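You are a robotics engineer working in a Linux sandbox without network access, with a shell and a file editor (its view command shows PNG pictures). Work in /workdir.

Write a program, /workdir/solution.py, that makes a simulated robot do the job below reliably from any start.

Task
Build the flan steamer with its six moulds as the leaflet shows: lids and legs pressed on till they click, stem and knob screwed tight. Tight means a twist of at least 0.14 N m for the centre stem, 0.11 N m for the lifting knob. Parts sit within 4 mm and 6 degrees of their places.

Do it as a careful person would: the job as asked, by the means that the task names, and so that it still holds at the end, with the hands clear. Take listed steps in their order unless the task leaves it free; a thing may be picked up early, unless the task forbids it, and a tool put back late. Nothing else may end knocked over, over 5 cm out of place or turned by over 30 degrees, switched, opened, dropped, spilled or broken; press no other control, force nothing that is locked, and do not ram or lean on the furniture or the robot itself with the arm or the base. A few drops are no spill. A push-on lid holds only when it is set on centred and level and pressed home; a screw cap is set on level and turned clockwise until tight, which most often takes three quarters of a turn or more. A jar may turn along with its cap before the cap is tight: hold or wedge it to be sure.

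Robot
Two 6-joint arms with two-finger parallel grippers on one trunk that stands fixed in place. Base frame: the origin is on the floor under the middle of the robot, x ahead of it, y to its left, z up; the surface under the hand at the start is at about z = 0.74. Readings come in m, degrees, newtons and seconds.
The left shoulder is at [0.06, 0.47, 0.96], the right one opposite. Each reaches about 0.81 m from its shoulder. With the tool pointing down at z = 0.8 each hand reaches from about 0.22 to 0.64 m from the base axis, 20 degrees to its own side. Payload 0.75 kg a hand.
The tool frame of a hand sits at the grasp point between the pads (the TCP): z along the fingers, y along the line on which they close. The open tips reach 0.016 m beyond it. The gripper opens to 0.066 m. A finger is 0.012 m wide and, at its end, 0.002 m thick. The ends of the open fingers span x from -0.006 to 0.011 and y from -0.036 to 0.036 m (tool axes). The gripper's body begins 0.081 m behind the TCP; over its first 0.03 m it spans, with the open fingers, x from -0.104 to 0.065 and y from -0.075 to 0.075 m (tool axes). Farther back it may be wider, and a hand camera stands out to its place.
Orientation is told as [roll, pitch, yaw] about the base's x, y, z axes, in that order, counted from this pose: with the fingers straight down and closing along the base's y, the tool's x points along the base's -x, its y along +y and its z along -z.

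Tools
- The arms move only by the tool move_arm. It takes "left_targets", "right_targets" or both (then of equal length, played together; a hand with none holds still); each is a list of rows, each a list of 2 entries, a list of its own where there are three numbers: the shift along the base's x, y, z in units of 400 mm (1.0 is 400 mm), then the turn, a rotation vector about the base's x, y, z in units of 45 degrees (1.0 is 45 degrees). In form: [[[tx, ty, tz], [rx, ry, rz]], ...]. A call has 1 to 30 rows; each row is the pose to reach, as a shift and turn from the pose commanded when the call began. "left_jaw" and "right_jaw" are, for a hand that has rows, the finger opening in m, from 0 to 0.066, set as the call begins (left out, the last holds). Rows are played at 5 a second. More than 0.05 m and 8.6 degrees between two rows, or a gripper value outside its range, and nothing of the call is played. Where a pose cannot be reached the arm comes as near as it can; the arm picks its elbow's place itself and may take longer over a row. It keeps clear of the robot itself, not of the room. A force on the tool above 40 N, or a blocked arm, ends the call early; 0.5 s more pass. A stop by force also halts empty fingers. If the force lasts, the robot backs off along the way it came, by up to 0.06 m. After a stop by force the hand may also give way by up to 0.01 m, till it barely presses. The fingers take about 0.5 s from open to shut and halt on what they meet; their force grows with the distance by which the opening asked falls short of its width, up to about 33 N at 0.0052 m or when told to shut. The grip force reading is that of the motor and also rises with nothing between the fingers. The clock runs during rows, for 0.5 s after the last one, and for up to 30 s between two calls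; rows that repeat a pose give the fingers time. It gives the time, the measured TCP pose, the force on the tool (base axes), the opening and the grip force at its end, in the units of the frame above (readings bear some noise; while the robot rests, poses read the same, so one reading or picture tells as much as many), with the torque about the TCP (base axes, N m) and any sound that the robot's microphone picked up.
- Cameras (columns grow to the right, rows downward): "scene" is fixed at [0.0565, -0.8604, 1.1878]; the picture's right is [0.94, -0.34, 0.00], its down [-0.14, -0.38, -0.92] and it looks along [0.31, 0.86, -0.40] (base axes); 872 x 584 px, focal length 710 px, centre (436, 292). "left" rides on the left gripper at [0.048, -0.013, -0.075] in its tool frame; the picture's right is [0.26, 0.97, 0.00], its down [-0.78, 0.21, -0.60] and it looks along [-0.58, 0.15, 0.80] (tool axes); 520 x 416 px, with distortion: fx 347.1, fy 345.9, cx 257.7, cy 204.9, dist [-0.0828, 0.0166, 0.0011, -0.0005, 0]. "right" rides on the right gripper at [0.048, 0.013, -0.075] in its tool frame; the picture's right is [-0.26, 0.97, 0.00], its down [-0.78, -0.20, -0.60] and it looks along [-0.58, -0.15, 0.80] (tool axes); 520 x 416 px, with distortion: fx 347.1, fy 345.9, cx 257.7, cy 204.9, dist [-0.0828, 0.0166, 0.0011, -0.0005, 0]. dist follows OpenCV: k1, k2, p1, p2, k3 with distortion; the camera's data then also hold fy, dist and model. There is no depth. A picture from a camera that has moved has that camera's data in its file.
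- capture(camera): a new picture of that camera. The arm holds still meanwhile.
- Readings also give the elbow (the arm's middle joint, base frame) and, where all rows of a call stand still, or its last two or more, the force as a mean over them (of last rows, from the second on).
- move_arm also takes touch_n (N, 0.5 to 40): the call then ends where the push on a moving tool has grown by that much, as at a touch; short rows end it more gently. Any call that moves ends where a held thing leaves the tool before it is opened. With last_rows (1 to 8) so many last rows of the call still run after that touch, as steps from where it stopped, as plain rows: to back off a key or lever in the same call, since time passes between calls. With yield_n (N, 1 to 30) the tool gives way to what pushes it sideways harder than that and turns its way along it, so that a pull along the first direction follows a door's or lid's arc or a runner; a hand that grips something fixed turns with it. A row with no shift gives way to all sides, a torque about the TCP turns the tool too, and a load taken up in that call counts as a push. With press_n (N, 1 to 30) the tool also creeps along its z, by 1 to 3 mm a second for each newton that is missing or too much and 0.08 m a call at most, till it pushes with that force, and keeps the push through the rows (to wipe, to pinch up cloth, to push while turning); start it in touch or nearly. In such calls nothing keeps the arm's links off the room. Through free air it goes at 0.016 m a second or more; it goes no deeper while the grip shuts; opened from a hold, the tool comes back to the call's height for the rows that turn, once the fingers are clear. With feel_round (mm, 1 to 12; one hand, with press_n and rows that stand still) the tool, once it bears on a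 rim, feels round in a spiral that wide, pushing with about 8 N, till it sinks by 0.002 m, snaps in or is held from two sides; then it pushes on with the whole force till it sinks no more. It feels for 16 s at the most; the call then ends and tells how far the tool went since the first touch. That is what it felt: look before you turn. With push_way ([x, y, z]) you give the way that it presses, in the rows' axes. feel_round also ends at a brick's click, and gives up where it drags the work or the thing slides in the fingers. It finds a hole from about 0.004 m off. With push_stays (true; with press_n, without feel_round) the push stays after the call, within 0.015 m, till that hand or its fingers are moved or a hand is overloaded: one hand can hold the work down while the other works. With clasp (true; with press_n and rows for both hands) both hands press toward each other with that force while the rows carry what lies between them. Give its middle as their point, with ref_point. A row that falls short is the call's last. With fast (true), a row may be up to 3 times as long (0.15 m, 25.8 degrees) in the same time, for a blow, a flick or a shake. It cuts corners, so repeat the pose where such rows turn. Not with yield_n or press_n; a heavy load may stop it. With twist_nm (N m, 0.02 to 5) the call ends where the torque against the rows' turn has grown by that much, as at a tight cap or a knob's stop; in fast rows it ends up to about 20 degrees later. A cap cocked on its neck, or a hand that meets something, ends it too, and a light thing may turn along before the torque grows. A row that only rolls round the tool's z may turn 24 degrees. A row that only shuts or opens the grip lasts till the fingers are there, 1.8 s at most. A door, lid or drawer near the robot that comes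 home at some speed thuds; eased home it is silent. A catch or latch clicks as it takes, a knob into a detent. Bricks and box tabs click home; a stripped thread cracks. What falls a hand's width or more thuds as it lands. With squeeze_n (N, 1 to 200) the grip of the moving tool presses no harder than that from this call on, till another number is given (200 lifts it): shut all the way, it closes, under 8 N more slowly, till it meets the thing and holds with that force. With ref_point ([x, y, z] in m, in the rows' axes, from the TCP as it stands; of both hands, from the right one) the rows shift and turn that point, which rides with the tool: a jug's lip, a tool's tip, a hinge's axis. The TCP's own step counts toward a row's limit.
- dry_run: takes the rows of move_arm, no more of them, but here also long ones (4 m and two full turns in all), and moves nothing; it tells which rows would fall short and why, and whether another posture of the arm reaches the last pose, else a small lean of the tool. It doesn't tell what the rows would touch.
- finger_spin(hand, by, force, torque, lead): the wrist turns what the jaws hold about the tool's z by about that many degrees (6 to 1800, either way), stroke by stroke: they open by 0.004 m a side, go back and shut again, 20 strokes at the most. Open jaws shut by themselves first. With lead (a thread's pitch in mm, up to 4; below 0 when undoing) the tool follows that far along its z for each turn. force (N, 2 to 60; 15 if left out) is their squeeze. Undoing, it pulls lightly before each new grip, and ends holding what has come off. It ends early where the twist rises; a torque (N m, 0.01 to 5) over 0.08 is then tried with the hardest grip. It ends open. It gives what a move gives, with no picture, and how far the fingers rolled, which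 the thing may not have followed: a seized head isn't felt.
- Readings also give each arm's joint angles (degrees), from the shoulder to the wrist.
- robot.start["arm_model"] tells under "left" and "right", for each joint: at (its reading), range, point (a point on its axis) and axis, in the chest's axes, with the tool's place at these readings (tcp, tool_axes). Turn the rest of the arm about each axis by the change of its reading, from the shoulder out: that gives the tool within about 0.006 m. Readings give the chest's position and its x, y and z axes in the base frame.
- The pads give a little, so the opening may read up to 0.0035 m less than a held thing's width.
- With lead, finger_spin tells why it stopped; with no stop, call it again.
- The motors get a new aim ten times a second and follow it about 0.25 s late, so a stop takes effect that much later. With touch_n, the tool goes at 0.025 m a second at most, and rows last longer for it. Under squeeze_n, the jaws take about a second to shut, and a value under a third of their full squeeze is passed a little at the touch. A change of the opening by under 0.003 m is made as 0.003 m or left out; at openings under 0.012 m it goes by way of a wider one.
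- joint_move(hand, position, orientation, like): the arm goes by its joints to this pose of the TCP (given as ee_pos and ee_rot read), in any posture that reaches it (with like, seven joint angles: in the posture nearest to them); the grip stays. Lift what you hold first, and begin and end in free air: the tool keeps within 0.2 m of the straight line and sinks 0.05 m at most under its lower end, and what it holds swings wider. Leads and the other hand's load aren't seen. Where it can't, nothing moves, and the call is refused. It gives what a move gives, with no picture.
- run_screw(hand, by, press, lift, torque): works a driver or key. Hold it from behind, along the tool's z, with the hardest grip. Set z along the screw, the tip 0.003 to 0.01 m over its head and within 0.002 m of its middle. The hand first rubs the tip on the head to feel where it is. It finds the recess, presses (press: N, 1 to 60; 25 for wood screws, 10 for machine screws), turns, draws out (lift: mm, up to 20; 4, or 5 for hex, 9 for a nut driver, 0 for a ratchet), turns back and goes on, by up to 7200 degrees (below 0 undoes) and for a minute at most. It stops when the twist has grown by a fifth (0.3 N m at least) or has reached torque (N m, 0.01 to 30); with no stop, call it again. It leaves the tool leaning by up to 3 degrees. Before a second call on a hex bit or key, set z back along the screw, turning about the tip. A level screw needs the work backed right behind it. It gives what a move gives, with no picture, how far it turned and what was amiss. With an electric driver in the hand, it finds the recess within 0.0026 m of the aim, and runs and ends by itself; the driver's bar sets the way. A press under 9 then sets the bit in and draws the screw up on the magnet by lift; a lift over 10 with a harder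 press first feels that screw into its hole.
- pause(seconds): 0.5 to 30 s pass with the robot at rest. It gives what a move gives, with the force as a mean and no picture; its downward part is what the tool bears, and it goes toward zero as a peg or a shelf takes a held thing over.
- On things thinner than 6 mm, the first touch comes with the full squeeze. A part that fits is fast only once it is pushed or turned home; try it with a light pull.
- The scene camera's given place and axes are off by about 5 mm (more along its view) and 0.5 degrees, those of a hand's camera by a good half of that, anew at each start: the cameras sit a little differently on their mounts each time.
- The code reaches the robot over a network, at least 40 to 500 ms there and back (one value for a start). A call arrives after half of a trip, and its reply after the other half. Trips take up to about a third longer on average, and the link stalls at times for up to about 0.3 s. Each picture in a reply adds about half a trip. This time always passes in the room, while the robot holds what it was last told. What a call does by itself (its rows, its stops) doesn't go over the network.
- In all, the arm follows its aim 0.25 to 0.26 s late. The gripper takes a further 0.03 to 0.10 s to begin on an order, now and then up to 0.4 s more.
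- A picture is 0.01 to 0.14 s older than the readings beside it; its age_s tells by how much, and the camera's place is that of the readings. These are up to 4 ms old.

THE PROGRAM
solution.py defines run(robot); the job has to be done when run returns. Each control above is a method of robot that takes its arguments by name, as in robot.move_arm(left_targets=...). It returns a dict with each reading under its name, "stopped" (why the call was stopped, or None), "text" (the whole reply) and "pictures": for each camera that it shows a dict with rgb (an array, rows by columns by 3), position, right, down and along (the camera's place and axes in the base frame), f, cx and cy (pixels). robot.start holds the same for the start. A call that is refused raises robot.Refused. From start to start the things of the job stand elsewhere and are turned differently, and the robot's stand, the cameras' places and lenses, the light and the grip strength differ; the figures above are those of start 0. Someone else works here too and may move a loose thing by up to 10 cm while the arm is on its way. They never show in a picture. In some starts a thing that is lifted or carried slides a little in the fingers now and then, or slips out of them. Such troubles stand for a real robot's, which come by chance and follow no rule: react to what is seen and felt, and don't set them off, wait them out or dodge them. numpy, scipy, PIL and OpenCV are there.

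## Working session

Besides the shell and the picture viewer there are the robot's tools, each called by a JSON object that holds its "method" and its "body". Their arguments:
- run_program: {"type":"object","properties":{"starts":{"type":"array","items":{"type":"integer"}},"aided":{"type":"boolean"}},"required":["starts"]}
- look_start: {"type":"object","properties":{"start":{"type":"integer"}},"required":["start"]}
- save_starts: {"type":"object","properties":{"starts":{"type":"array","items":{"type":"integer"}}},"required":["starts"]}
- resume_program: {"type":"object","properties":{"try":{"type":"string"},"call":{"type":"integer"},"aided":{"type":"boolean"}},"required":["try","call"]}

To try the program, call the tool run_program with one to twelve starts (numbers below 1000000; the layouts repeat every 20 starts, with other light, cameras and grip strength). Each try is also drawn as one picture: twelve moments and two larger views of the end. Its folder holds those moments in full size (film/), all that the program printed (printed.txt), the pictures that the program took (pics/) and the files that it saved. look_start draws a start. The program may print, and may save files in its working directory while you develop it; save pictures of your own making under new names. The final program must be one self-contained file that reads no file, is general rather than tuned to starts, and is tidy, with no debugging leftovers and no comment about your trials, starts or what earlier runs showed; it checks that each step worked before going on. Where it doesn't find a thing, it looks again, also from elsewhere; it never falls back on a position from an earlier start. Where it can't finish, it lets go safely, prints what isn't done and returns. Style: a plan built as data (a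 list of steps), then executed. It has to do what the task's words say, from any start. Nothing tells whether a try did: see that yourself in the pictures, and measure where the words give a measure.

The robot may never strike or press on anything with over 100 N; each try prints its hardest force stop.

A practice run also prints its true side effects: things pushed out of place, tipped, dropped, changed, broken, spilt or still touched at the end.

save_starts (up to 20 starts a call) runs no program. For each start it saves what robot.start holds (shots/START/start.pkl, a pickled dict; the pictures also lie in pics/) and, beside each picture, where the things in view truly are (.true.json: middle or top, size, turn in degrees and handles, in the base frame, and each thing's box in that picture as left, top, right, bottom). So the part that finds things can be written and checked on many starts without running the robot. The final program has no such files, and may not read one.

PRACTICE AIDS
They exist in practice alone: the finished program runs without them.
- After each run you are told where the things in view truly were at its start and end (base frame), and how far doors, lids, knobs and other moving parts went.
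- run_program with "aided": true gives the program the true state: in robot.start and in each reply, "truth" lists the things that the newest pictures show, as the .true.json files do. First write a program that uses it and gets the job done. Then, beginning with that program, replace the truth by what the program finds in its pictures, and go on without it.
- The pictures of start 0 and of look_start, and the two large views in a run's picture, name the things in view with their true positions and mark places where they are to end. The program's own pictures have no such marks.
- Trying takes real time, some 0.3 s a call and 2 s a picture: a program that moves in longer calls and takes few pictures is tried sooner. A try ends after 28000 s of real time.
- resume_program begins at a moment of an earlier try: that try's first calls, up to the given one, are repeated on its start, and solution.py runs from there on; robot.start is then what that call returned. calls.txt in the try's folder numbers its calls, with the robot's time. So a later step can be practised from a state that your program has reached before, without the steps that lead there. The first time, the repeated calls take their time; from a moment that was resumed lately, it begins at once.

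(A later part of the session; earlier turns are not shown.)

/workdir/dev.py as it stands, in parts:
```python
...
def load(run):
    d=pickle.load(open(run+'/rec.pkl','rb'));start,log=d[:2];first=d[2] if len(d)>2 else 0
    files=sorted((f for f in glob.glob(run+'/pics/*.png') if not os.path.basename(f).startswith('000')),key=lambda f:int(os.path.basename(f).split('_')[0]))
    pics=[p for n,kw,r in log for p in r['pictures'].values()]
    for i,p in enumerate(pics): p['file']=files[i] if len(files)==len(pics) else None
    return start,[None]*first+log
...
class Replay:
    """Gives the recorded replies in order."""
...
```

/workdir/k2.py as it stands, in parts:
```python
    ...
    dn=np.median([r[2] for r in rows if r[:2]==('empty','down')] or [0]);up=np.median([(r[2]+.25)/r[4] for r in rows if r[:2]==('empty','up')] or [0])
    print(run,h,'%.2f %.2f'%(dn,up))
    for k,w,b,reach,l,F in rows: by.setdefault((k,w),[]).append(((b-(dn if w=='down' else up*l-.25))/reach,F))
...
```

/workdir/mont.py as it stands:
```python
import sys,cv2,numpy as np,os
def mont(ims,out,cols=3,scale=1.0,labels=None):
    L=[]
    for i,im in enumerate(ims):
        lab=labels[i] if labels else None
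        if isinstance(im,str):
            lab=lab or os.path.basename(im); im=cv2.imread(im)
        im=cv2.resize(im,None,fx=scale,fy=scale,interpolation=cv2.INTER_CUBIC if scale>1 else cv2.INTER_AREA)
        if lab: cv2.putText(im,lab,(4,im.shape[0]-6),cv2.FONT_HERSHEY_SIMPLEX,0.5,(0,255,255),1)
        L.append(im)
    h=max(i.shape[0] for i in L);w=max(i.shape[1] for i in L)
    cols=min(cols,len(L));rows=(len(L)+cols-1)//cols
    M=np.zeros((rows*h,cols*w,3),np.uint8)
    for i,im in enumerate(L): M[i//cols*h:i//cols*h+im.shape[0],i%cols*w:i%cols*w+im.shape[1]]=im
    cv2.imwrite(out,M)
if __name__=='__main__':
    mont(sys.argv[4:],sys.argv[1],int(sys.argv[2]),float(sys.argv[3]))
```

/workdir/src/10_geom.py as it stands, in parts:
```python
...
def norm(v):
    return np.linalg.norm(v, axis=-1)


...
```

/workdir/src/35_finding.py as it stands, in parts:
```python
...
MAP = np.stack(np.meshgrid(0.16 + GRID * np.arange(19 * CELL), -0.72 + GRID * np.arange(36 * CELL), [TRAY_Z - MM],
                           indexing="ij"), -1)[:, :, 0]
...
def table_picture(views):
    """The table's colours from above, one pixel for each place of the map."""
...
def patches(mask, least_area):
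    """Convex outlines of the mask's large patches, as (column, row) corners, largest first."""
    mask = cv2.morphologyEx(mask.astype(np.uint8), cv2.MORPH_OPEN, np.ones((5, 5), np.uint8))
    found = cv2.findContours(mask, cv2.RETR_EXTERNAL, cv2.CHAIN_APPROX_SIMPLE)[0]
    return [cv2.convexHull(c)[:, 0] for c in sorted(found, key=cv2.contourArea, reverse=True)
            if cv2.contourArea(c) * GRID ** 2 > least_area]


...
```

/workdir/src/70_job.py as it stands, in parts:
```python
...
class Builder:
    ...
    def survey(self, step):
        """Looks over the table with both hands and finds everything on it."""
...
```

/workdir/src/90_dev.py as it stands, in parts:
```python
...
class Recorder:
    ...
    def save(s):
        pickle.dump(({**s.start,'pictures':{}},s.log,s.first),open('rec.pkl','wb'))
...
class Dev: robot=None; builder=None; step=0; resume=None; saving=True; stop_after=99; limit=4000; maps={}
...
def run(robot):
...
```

View /workdir/tmp/m.png

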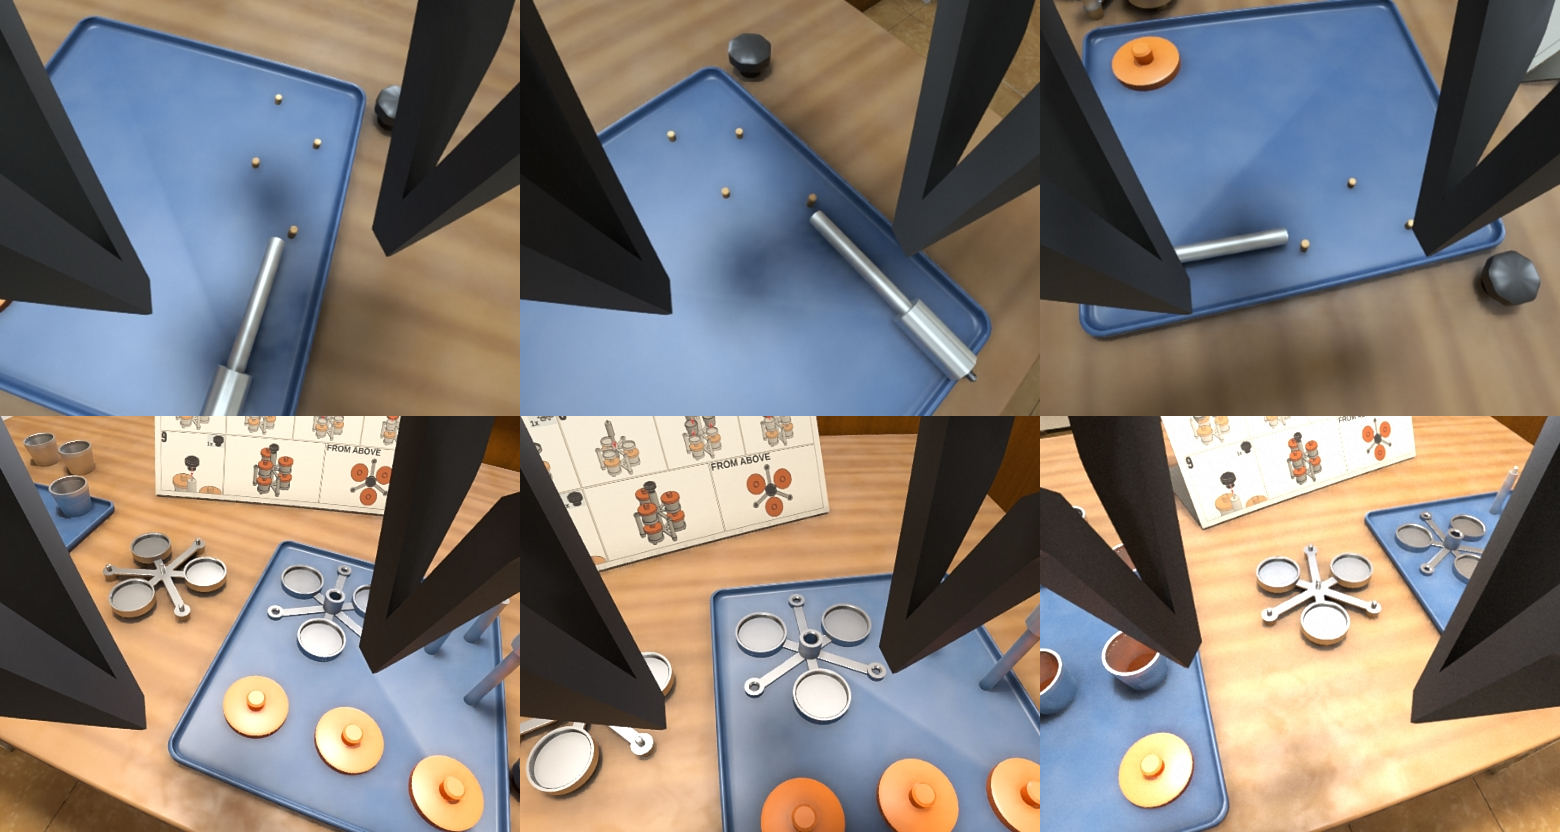

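```bash
cd /workdir; cat src/35_finding.py; sed -n 1,112p src/30_vision.py | grep -n "def \|^class\|\"\"\"" | cut -c1-170; grep -n "def \|\"\"\"" src/10_geom.py | cut -c1-150; cat s1.py | head -30
```

```text
# ---------------------------------------------------------------- finding parts on the table

GRID = 2 * MM
CELL = 20
MAP = np.stack(np.meshgrid(0.16 + GRID * np.arange(19 * CELL), -0.72 + GRID * np.arange(36 * CELL), [TRAY_Z - MM],
                           indexing="ij"), -1)[:, :, 0]
SEAT = Shape([(0, 0, [(0, 7, 0), (26, 7, 0.4), (26.1, 17, 1), (24, 17, 0), (23, 16, 0.4), (23, 10.6, 0.7), (0, 10.6, 0)])])


def evidence(view, shape, area, rest=np.eye(4)):
    """For each place of the map within area: how much of the shape's outline there lies on edges,
    and how much of it is in view. rest is how the shape lies on that place."""
    camera = view.camera.pose()
    eye = camera[:3, 3]
    result = np.zeros((2, *MAP.shape[:2]), np.float32)
    for i, j in itertools.product(range(0, MAP.shape[0], CELL), range(0, MAP.shape[1], CELL)):
        cell = np.s_[i:i + CELL, j:j + CELL]
        middle = MAP[cell].mean((0, 1))
        scale = view.focal[0] / norm(middle - eye)
        if not area[cell].any() or scale < 550 or (middle - eye) @ camera[:3, 2] < 0.6 * norm(middle - eye):
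            continue
        pose = shifted(rest, middle)
        local_eye = apply(inverse(pose), eye)
        points, tangents, weights = shape.edges(local_eye, max(4 / scale, 3 * MM))
        seen = ~shape.hides(points, local_eye)
        points = apply(pose, points[seen])
        uv, normals = view.project_edges(points, tangents[seen] @ pose[:3, :3].T, camera)
        weights = balanced(weights[seen], normals)
        slopes = (view.project(points + MM * np.eye(3)[:2, None], camera) - uv) / MM
        uv = (uv + np.tensordot((MAP[cell] - middle)[..., :2], slopes, 1)).astype(np.float32)
        blur = np.clip(round(1.5 * scale * GRID) / 2, 1.5, 3.0)
        result[(0, *cell)] = view.agreement(uv, normals, blur) @ weights
        result[(1, *cell)] = sample(view.clear, uv) @ weights
    return result


def score_map(views, shape, area, rest=np.eye(4)):
    """How well the views together show the shape at each place: about 0.6 where it is, 0.2 elsewhere."""
    matched = seen = 0
    for view in views:
        maps = evidence(view.recalled(), shape, area, rest)
        matched, seen = matched + cv2.dilate(maps[0], np.ones((3, 3), np.uint8)), seen + maps[1]
    return area * matched / (seen + 0.3)


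def spider_map(seats):
    """From the score of single seats, the best score of three round each place, and their turn."""
    seats = cv2.dilate(seats, np.ones((3, 3), np.uint8))
    best, turns = np.zeros((2, *seats.shape))
    for turn in np.arange(-60, 60, 3) * DEG:
        scores = sum(np.roll(seats, -np.round((rot_z(turn) @ seat)[:2] * MM / GRID).astype(int), (0, 1)) for seat in SEATS) / 3
        best, turns = np.maximum(scores, best), np.where(scores > best, turn, turns)
    return best, turns


def peaks(scores, count, apart):
    """The map's best places, as (score, index), no two of them nearer than apart."""
    scores, found = cv2.GaussianBlur(scores.astype(np.float32), (0, 0), 0.8), []
    for _ in range(count):
        index = np.unravel_index(scores.argmax(), scores.shape)
        found.append((scores[index], index))
        scores[norm(MAP - MAP[index]) < apart] = 0
    return found


def table_picture(views):
    """The table's colours from above, one pixel for each place of the map."""
    layers = []
    for view in views:
        camera = view.recalled().camera.pose()
        uv, rays = view.project(MAP), MAP - camera[:3, 3]
        seen = (sample(view.clear, uv) > 0.99) & (rays @ camera[:3, 2] > 0.6 * norm(rays))
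        layers.append(np.where(seen[..., None], sample(cv2.blur(view.rgb, (3, 3)), uv), np.int16(256)))
    layers = np.sort(layers, 0)
    middle = (layers < 256).sum(0, keepdims=True) // 2
    return np.take_along_axis(layers, middle, 0)[0] % 256.0


def patches(mask, least_area):
    """Convex outlines of the mask's large patches, as (column, row) corners, largest first."""
    mask = cv2.morphologyEx(mask.astype(np.uint8), cv2.MORPH_OPEN, np.ones((5, 5), np.uint8))
    found = cv2.findContours(mask, cv2.RETR_EXTERNAL, cv2.CHAIN_APPROX_SIMPLE)[0]
    return [cv2.convexHull(c)[:, 0] for c in sorted(found, key=cv2.contourArea, reverse=True)
            if cv2.contourArea(c) * GRID ** 2 > least_area]


def depth_inside(outlines):
    """For each place of the map, how far inside the outlines it is; below zero outside."""
    mask = np.zeros(MAP.shape[:2], np.uint8)
    for corners in outlines:
        cv2.fillConvexPoly(mask, corners.round().astype(np.int32), 1)
    return GRID * (cv2.distanceTransform(mask, cv2.DIST_L2, 5) - cv2.distanceTransform(1 - mask, cv2.DIST_L2, 5))


def on_map(layer, points):
    return sample(layer, ((points - MAP[0, 0]) / GRID)[..., 1::-1])
3:def sample(image, uv):
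4:    """The image's values at pixel positions of any shape; zero outside it."""
12:def picture_pose(picture):
17:class View:
18:    """One picture, with its lens, its edge maps and the node that carries the camera."""
20:    def __init__(self, picture, camera, opening):
34:    def recalled(self):
35:        """Sets the arm's reading to the one that it had for this picture."""
39:    def project(self, points, pose=None):
50:    def shows(self, points):
51:        """Which points are in the picture and not behind a finger."""
57:    def project_edges(self, points, tangents, pose=None):
58:        """Pixel positions and unit normals of edge points."""
66:    def edge_field(self, blur):
73:    def agreement(self, uv, normals, blur):
74:        """About 1 where the picture has an edge across the normal, 0 in blank or cluttered places."""
79:    def nearest_edges(self, uv, normals, reach):
80:        """For each point the offset along its normal to the best edge nearby, and how sure it is."""
98:class Belief:
99:    """Mean and covariance of small corrections to all poses and to the arms' readings."""
101:    def __init__(self):
105:    def add(self, sigmas):
112:    def loosen(self, span, sigmas):
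1:"""Builds the two-tier flan steamer with both arms.
5:"""
24:def rot_x(a):
29:def rot_y(a):
34:def rot_z(a):
39:def rot_exp(vector):
43:def rot_log(matrix):
47:def turn_onto(a, b):
48:    """The smallest rotation that takes direction a to direction b."""
53:def frame(p=(0, 0, 0), rotation=np.eye(3)):
59:def inverse(pose):
63:def apply(pose, points):
67:def shifted(pose, by):
71:def norm(v):
75:def wrap(angle, period=2 * np.pi):
79:def bearing(v):
83:def tilt(pose):
87:def twists(pose):
88:    """Twists about the base origin for shifts along and turns about a frame's own axes."""
93:def cross(a, b):
97:def small_move(x):
110:def tool_axes(yaw, lean=0.0):
111:    """Fingers down, closing level, camera looking along yaw; lean swings the tips that way."""
115:def forward(shoulder, q):
116:    """The tool's pose, and each joint's axis and a point on it."""
127:def joints_for(shoulder, pose):
128:    """Joint angles for a tool pose, elbow up; the arm is straight where the pose is out of reach."""
# offline survey on a recorded run: s1.py run
from dev import *
import resource,cProfile,pstats
run=sys.argv[1]
Dev.saving=False;Dev.robot=Recorder(Replay(run,0))
print('rss0',resource.getrusage(0).ru_maxrss//1024)
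b=Builder(Dev.robot)
pr=cProfile.Profile();pr.enable()
try: b.survey(None)
except KeyboardInterrupt as e: print(e)
pr.disable()
print('rss',resource.getrusage(0).ru_maxrss//1024,'cpu',time.process_time())
pstats.Stats(pr).sort_stats('cumtime').print_stats(22)
```

```bash
cd /workdir; cat > s4.py <<'E'
"""orthophotos of all recorded surveys -> tmp/ortho_*.npy"""
from dev import *
def one(run):
    out='tmp/ortho_%s.npy'%run[5:]
    if not os.path.exists(out):
        Dev.saving=False;Dev.robot=Recorder(Replay(run,0));b=Builder(Dev.robot)
        def rt(views): np.save(out,table_picture(views).astype(np.uint8));raise KeyboardInterrupt
        b.room.read_table=rt
        try: b.survey(None)
        except KeyboardInterrupt: pass
    if not os.path.exists(out): return run,'none'
    r,g,bl=cv2.split(np.load(out)+1.);B=(bl-r)/(bl+r)
    m=run if os.path.exists(run+'/maps.pkl') and '77' not in run else 'runs/031_start57'
    tr,tb=pickle.load(open(m+'/maps.pkl','rb'))
    f=lambda a,p:' '.join('%5.2f'%x for x in np.percentile(a,p))
    return run[5:],'L',f(B[(tr>.01)&(MAP[...,1]>0)],[35,50,90]),'R',f(B[(tr>.01)&(MAP[...,1]<0)],[35,50,90]),'wood',f(B[(tr<-.01)&(tb>0)],[20,50,75]),'lf',f(B[(tb<0)&(MAP[...,0]>.7)&(MAP[...,0]<.8)&(abs(MAP[...,1])<.1)],[50])
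if __name__=='__main__':
    from multiprocessing import Pool
    for o in Pool(2).imap(one,sorted(glob.glob('runs/029_*')+glob.glob('runs/03[14]_*'))): print(*o)
E
time python s4.py
```

```text
029_start25 L  0.15  0.19  0.27 R  0.11  0.18  0.25 wood -0.26 -0.23 -0.18 lf -0.05
029_start27 L  0.15  0.22  0.29 R  0.10  0.17  0.27 wood -0.22 -0.19 -0.05 lf -0.01
029_start28 L  0.19  0.26  0.34 R  0.20  0.24  0.31 wood -0.19 -0.16 -0.12 lf  0.02
029_start29 L  0.15  0.19  0.25 R  0.15  0.19  0.24 wood -0.27 -0.24 -0.20 lf -0.05
029_start30 L  0.17  0.23  0.29 R  0.17  0.20  0.28 wood -0.21 -0.18 -0.08 lf -0.01
029_start31 L  0.11  0.17  0.25 R  0.12  0.19  0.27 wood -0.25 -0.23 -0.20 lf -0.04
029_start33 L  0.18  0.21  0.28 R  0.10  0.18  0.28 wood -0.24 -0.22 -0.18 lf -0.03
029_start35 L  0.15  0.18  0.25 R  0.10  0.16  0.22 wood -0.26 -0.23 -0.18 lf -0.05
029_start38 L  0.03  0.11  0.20 R  0.04  0.12  0.19 wood -0.27 -0.25 -0.19 lf -0.25
029_start39 L  0.13  0.20  0.25 R  0.14  0.21  0.29 wood -0.23 -0.21 -0.17 lf -0.02
031_start24 L  0.14  0.18  0.25 R  0.09  0.16  0.22 wood -0.28 -0.25 -0.21 lf -0.07
031_start26 L  0.15  0.20  0.27 R  0.14  0.20  0.27 wood -0.24 -0.20 -0.16 lf -0.05
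031_start32 L  0.13  0.19  0.26 R  0.06  0.15  0.24 wood -0.28 -0.24 -0.07 lf -0.06
031_start34 L  0.08  0.15  0.26 R  0.06  0.13  0.21 wood -0.28 -0.25 -0.20 lf -0.06
031_start36 L  0.09  0.19  0.26 R  0.11  0.17  0.25 wood -0.25 -0.22 -0.17 lf -0.09
031_start38 L  0.04  0.11  0.20 R  0.04  0.12  0.18 wood -0.27 -0.25 -0.18 lf -0.25
031_start42 L  0.21  0.27  0.34 R  0.08  0.18  0.31 wood -0.19 -0.16 -0.10 lf  0.01
031_start43 L  0.11  0.14  0.20 R  0.04  0.14  0.25 wood -0.25 -0.20 -0.03 lf -0.15
031_start47 L  0.12  0.18  0.25 R  0.10  0.18  0.28 wood -0.23 -0.20 -0.11 lf -0.02
031_start48 L  0.14  0.20  0.27 R  0.11  0.16  0.21 wood -0.27 -0.23 -0.19 lf -0.06
031_start57 L  0.26  0.31  0.37 R  0.13  0.18  0.25 wood -0.18 -0.14 -0.10 lf -0.02
031_start58 L  0.06  0.15  0.24 R  0.04  0.14  0.20 wood -0.27 -0.24 -0.18 lf -0.27
034_start62 L  0.11  0.16  0.22 R  0.05  0.13  0.24 wood -0.28 -0.25 -0.22 lf -0.07
034_start63 L  0.07  0.13  0.21 R  0.03  0.15  0.25 wood -0.26 -0.22 -0.16 lf -0.09
034_start64 L  0.20  0.23  0.29 R  0.15  0.22  0.29 wood -0.22 -0.18 -0.13 lf -0.02
034_start66 L  0.20  0.28  0.35 R  0.17  0.22  0.29 wood -0.19 -0.15 -0.11 lf -0.01
034_start68 L  0.15  0.21  0.28 R  0.14  0.18  0.24 wood -0.25 -0.21 -0.17 lf -0.02
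034_start69 L  0.16  0.21  0.28 R  0.16  0.20  0.26 wood -0.25 -0.21 -0.17 lf -0.04
034_start76 L  0.12  0.21  0.28 R  0.13  0.20  0.28 wood -0.25 -0.23 -0.19 lf -0.07
034_start77 L  0.12  0.16  0.23 R  0.05  0.09  0.17 wood -0.27 -0.23 -0.18 lf -0.09
034_start78 L  0.11  0.21  0.30 R  0.10  0.20  0.29 wood -0.21 -0.18 -0.13 lf -0.20
034_start82 L  0.11  0.17  0.23 R  0.06  0.13  0.24 wood -0.26 -0.24 -0.19 lf -0.07
034_start88 L  0.14  0.20  0.27 R  0.12  0.16  0.22 wood -0.25 -0.22 -0.18 lf -0.04
034_start98 L  0.07  0.15  0.25 R  0.05  0.15  0.22 wood -0.28 -0.25 -0.18 lf -0.26
real	0m34.572s
user	1m4.557s
sys	0m2.242s
```

```bash
cd /workdir; cat > s5.py <<'E'
from dev import *
for f in sorted(glob.glob('tmp/ortho_*.npy')):
    r,g,bl=cv2.split(np.load(f)+1.);B=(bl-r)/(bl+r);seen=r+g+bl>3
    wood=np.percentile(B[seen&(MAP[...,0]<.6)&(r>60)],30);o=[]
    for t in (.12-wood,.21,.25,.29,.33):
        P=patches((B>wood+t)&seen,.025);T=sorted([cv2.boxPoints(cv2.minAreaRect(c)) for c in P[:2]],key=lambda c:c[0,0])
        o.append('%d:'%len(P)+' '.join('%3d %3d'%tuple(sorted((2*norm(c[1]-c[0]),2*norm(c[2]-c[1])))) for c in T).ljust(15))
    print(f[-6:-4],'%.2f'%wood,*o,sep='|')
E
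python s5.py
```

```text
25|-0.34|2:296 315 303 330|3:324 330 310 362|3:307 329 308 362|3:303 327 306 358|2:299 327 304 356
27|-0.28|2:296 326 296 313|3:315 333 335 533|3:314 333 334 528|2:307 329 304 326|2:303 327 304 326
28|-0.27|2:299 322 310 311|3:328 334 236 620|3:312 333 234 618|2:307 331 335 359|2:301 329 332 337
29|-0.34|2:298 328 293 327|3:335 341 273 531|3:334 338 271 527|2:330 338 302 332|2:312 338 299 332
30|-0.27|2:292 327 294 318|3:334 340 316 562|3:296 333 292 491|2:295 330 304 328|2:293 329 302 319
31|-0.33|2:298 331 278 319|3:354 382 296 612|3:354 373 262 598|2:343 355 288 337|2:320 341 287 334
33|-0.30|2:296 314 302 327|3:270 630 313 348|3:262 620 309 343|2:320 333 308 341|2:314 331 307 339
35|-0.34|2:291 312 304 308|3:242 520 335 337|3:242 505 318 334|3:320 332 314 331|2:308 328 312 325
38|-0.36|2:278 302 243 340|3:322 339 331 350|3:311 320 327 339|2:307 315 315 340|2:306 313 313 332
39|-0.30|2:302 332 290 329|3:316 346 262 624|3:312 340 260 618|2:308 335 294 334|2:306 332 294 331
24|-0.36|2:284 308 292 312|3:339 342 320 346|3:304 338 318 343|3:300 327 317 335|2:297 324 311 334
26|-0.33|2:309 332 282 318|3:345 355 324 334|3:340 342 298 330|2:330 339 292 330|2:328 338 286 326
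32|-0.32|2:275 327 296 326|3:348 626 305 337|3:342 598 306 334|2:290 336 304 334|2:282 333 302 332
34|-0.34|2:292 303 285 308|3:318 363 302 562|3:316 363 302 554|2:307 366 294 333|2:305 361 294 323
36|-0.33|2:285 317 280 317|3:314 332 298 364|3:310 332 298 355|2:292 330 296 352|2:290 326 290 348
38|-0.36|2:278 298 244 339|3:324 337 331 350|3:311 320 327 339|2:309 315 320 338|2:304 313 316 329
42|-0.25|2:277 337 304 324|3:242 570 321 337|3:286 351 320 330|2:285 343 310 328|2:281 343 304 326
43|-0.35|2:315 317 262 310|3:366 383 309 344|3:365 370 309 344|2:360 361 309 343|2:359 359 306 341
47|-0.31|2:297 325 290 307|3:321 335 339 505|3:310 332 337 501|2:300 330 302 329|2:300 329 299 323
48|-0.34|2:292 305 304 308|3:232 608 338 373|3:230 580 336 368|3:304 323 334 364|2:298 322 330 348
57|-0.27|2:302 318 316 338|3:313 341 330 354|3:312 328 326 347|2:312 327 324 344|2:309 327 320 343
58|-0.37|2:290 309 287 306|3:316 324 329 355|3:312 316 327 346|3:311 315 318 346|2:308 313 312 337
62|-0.36|2:270 324 274 324|3:238 610 296 355|3:238 608 287 356|3:284 351 300 327|2:278 348 296 326
63|-0.36|2:309 318 230 352|3:363 395 311 344|3:363 390 309 341|3:336 408 294 340|2:360 369 294 338
64|-0.29|2:292 318 303 332|3:304 341 321 357|3:302 330 318 344|2:300 325 317 344|2:301 320 308 334
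66|-0.28|2:314 330 288 324|3:342 352 336 344|3:336 347 332 335|3:330 335 307 333|2:328 334 288 331
68|-0.33|2:296 319 305 309|3:230 584 335 388|3:320 329 333 364|3:309 328 330 353|2:308 327 323 328
69|-0.33|2:298 330 295 330|3:340 366 273 527|3:329 339 271 523|2:330 338 299 331|2:310 338 297 331
76|-0.34|2:287 324 284 328|3:322 331 304 375|3:315 330 302 360|3:313 329 300 352|2:306 327 301 349
77|-0.36|1:296 328        |3:315 340 326 354|3:313 340 324 340|3:308 336 320 340|2:306 336 319 336
78|-0.32|2:286 312 305 320|3:322 346 329 354|3:314 319 326 351|3:311 318 322 346|2:309 316 319 345
82|-0.31|2:267 296 275 322|3:287 351 244 572|2:284 348 312 328|2:281 348 296 328|2:278 339 296 326
88|-0.33|2:296 318 302 305|3:228 628 341 373|3:305 328 228 600|2:300 327 333 354|2:299 325 331 350
98|-0.37|2:288 311 272 329|3:323 325 346 346|3:301 319 340 342|3:300 317 323 339|2:298 314 313 337
```

```bash
cd /workdir; cat > s5.py <<'E'
from dev import *
R=[]
for f in sorted(glob.glob('tmp/ortho_*.npy')):
    r,g,bl=cv2.split(np.load(f)+1.);B=(bl-r)/(bl+r);near=(MAP[...,0]<.6)&(r>40)
    lo,hi=np.percentile(B[near],(30,93));o=[]
    for t in (.12,lo+.38,lo+.41,hi-.12,hi-.15,lo+.7*(hi-lo),lo+.75*(hi-lo)):
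        P=patches(B>t,.025);T=sorted([cv2.boxPoints(cv2.minAreaRect(c)) for c in P[:2]],key=lambda c:c[0,0])
        s=[x for c in T for x in (2*np.ptp(c[:,0]),2*np.ptp(c[:,1]))];a=[x for c in T for x in sorted((2*norm(c[1]-c[0]),2*norm(c[2]-c[1])))]
        o.append(a+[0]*(4-len(a))+[len(P)])
    R.append(o)
    if f[-6:-4] in('77','38','57','63','43'): print(f[-6:-4],'%.2f %.2f'%(lo,hi),np.array(o)[[1,3,5]].round().astype(int).tolist())
R=np.array(R)
for k in range(R.shape[1]): print(k,'min',R[:,k].min(0),'med',np.median(R[:,k],0),'max',R[:,k].max(0))
E
python s5.py
```

```text
38 -0.36 0.16 [[286, 313, 305, 312, 2], [286, 312, 302, 311, 2], [305, 313, 308, 312, 2]]
38 -0.36 0.16 [[288, 312, 305, 312, 2], [286, 311, 300, 311, 2], [305, 313, 308, 312, 2]]
43 -0.35 0.20 [[319, 354, 292, 338, 2], [319, 343, 284, 317, 2], [319, 353, 284, 337, 2]]
57 -0.27 0.32 [[307, 314, 319, 341, 2], [305, 337, 0, 0, 1], [294, 310, 316, 338, 2]]
63 -0.36 0.20 [[349, 375, 282, 336, 2], [320, 374, 282, 322, 2], [347, 375, 282, 336, 2]]
77 -0.36 0.18 [[300, 332, 312, 334, 2], [296, 313, 300, 332, 2], [300, 332, 312, 334, 2]]
0 min [267.1 296.2   0.    0.    1. ] med [294.3 318.5 291.7 321.4   2. ] max [315.4 337.1 316.2 353.    2. ]
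1 min [274.6 312.  281.2 311.6   2. ] med [298.  327.5 301.2 327.2   2. ] max [348.5 374.9 319.4 350.    2. ]
2 min [269.1 298.4 279.5 308.9   2. ] med [295.5 323.2 298.2 324.    2. ] max [340.  372.9 316.2 348.    2. ]
3 min [268.5 299.8   0.    0.    1. ] med [294.9 321.2 294.4 317.3   2. ] max [319.6 374.3 306.7 332.4   2. ]
4 min [274.  306.  279.4 308.    2. ] med [296.  325.6 299.6 324.    2. ] max [340.1 372.9 311.9 337.3   2. ]
5 min [275.6 310.  280.2 311.4   2. ] med [297.9 327.3 301.7 326.    2. ] max [346.7 375.  316.2 348.    2. ]
6 min [271.  301.3 279.2 307.8   2. ] med [295.4 323.6 297.5 321.4   2. ] max [330.6 366.3 311.9 337.2   2. ]
```

```bash
cd /workdir; cat > s6.py <<'E'
from dev import *
I=[]
for n in ('034_start63','031_start43','034_start77','031_start57'):
    im=np.load('tmp/ortho_%s.npy'%n);r,g,bl=cv2.split(im+1.);B=(bl-r)/(bl+r);near=(MAP[...,0]<.6)&(r>40)
    lo,hi=np.percentile(B[near],(30,93));t=lo+.75*(hi-lo);im=np.ascontiguousarray(im[...,::-1])
    for c in cv2.findContours(cv2.morphologyEx((B>t).astype(np.uint8),cv2.MORPH_OPEN,np.ones((5,5),np.uint8)),0,1)[0]: cv2.polylines(im,[c],True,(0,0,255))
    for c in patches(B>t,.025)[:2]: cv2.polylines(im,[cv2.boxPoints(cv2.minAreaRect(c)).astype(np.int32)],True,(0,255,0))
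    I.append(im[:320][::-1,::-1])
cv2.imwrite('tmp/m.png',np.vstack([np.hstack(I[:2]),np.hstack(I[2:])]))
E
python s6.py
```

```text
(no output)
```

View /workdir/tmp/m.png

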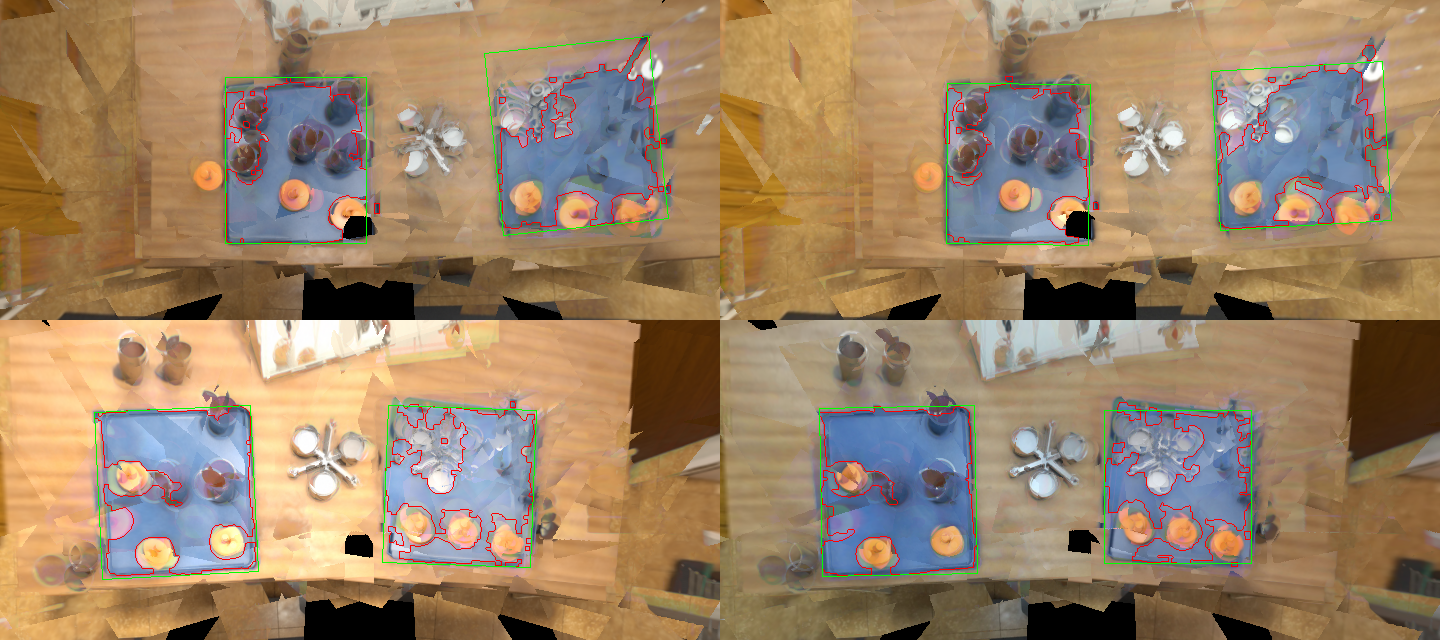

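```bash
cd /workdir; ls; wc -l src/*; cat build.sh
```

```text
__pycache__
a1.py
a2.py
a3.py
build.sh
dev.py
dr.py
dr2.py
ed.py
ex
exp.py
explib.py
f1.py
f2.py
g1.py
g2.py
g3.py
g4.py
g5.py
g6.py
g7.py
h1.py
h2.py
h3.py
k1.py
k2.py
k3.py
k4.py
k5.py
k6.py
k7.py
k8.py
k9.py
kin.py
l1.py
lg.py
mon.sh
mont.py
old
p1.py
pics
plot.py
rs.py
runs
s1.py
s2.py
s3.py
s4.py
s5.py
s6.py
shots
show.py
sl.py
sl2.py
solution.py
src
st.py
st2.py
start0
t1.py
tmp
tw.py
vis0.py
  139 src/10_geom.py
  124 src/20_shapes.py
  351 src/30_vision.py
   98 src/35_finding.py
  215 src/40_arm.py
  158 src/50_room.py
  180 src/60_planning.py
  555 src/70_job.py
  113 src/90_dev.py
 1933 total
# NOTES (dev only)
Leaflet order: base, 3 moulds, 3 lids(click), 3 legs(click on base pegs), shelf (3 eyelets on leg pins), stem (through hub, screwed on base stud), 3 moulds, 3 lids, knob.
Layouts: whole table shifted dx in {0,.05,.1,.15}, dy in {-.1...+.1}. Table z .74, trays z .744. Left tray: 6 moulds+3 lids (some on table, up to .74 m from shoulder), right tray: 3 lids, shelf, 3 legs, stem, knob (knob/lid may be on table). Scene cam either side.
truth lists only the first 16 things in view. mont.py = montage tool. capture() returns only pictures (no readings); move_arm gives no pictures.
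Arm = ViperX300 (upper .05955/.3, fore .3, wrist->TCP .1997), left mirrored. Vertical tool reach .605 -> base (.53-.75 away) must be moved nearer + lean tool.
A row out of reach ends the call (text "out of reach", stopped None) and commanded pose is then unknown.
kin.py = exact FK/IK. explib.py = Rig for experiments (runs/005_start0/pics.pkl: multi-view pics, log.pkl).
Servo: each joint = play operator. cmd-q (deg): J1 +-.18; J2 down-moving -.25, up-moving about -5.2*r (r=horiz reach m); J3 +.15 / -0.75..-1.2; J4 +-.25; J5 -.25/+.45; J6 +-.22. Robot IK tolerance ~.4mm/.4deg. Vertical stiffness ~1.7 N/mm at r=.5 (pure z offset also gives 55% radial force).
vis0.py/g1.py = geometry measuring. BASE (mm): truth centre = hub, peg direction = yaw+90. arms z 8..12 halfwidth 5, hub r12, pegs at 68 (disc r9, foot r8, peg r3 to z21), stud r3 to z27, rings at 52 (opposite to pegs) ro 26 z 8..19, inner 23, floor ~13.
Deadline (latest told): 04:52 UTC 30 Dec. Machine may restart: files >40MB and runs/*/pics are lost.
True vs read pose: constant joint offsets (up to 3.5deg, TCP pos err small) + small flex + camera mount (~3mm) explain to .5mm/.15deg -> self-calibrate with EKF.
DESIGN: src/*.py concatenated by build.sh. One EKF (arm offsets/flex/mount/play + 6dof parts, parent = world/hand/part), edge-model fitting. Move base near table edge first; lean tool outward about closing axis when out of reach; relay far moulds.
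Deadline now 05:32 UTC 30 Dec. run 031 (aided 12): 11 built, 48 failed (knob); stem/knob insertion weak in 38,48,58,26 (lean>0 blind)
031 causes: near singular, J2 must rise while the tool descends and ratchets .5deg too far in long stirs (tip 5mm high); stem slid 20mm in fingers unseen (58). lg.py = joint lags
Arm.sink (shoulder still when forearm level) + second lower stir + take_aim per insert + large-slide search: stem 8/8 (run 033)
run 034 (aided 12: 62,78,98,68,88,77,66,63,69,64,76,82): 10 built; 77 trays not found in survey; 64 stem slipped out & not found
#!/bin/bash
# build.sh [experiment file]: dev build; without argument the final build
cd /workdir
if [ -z "$1" ]; then cat $(ls src/*.py | grep -v 90_dev) > solution.py; else cat src/*.py "$@" > solution.py; fi
python -m py_compile solution.py && wc -l solution.py
```

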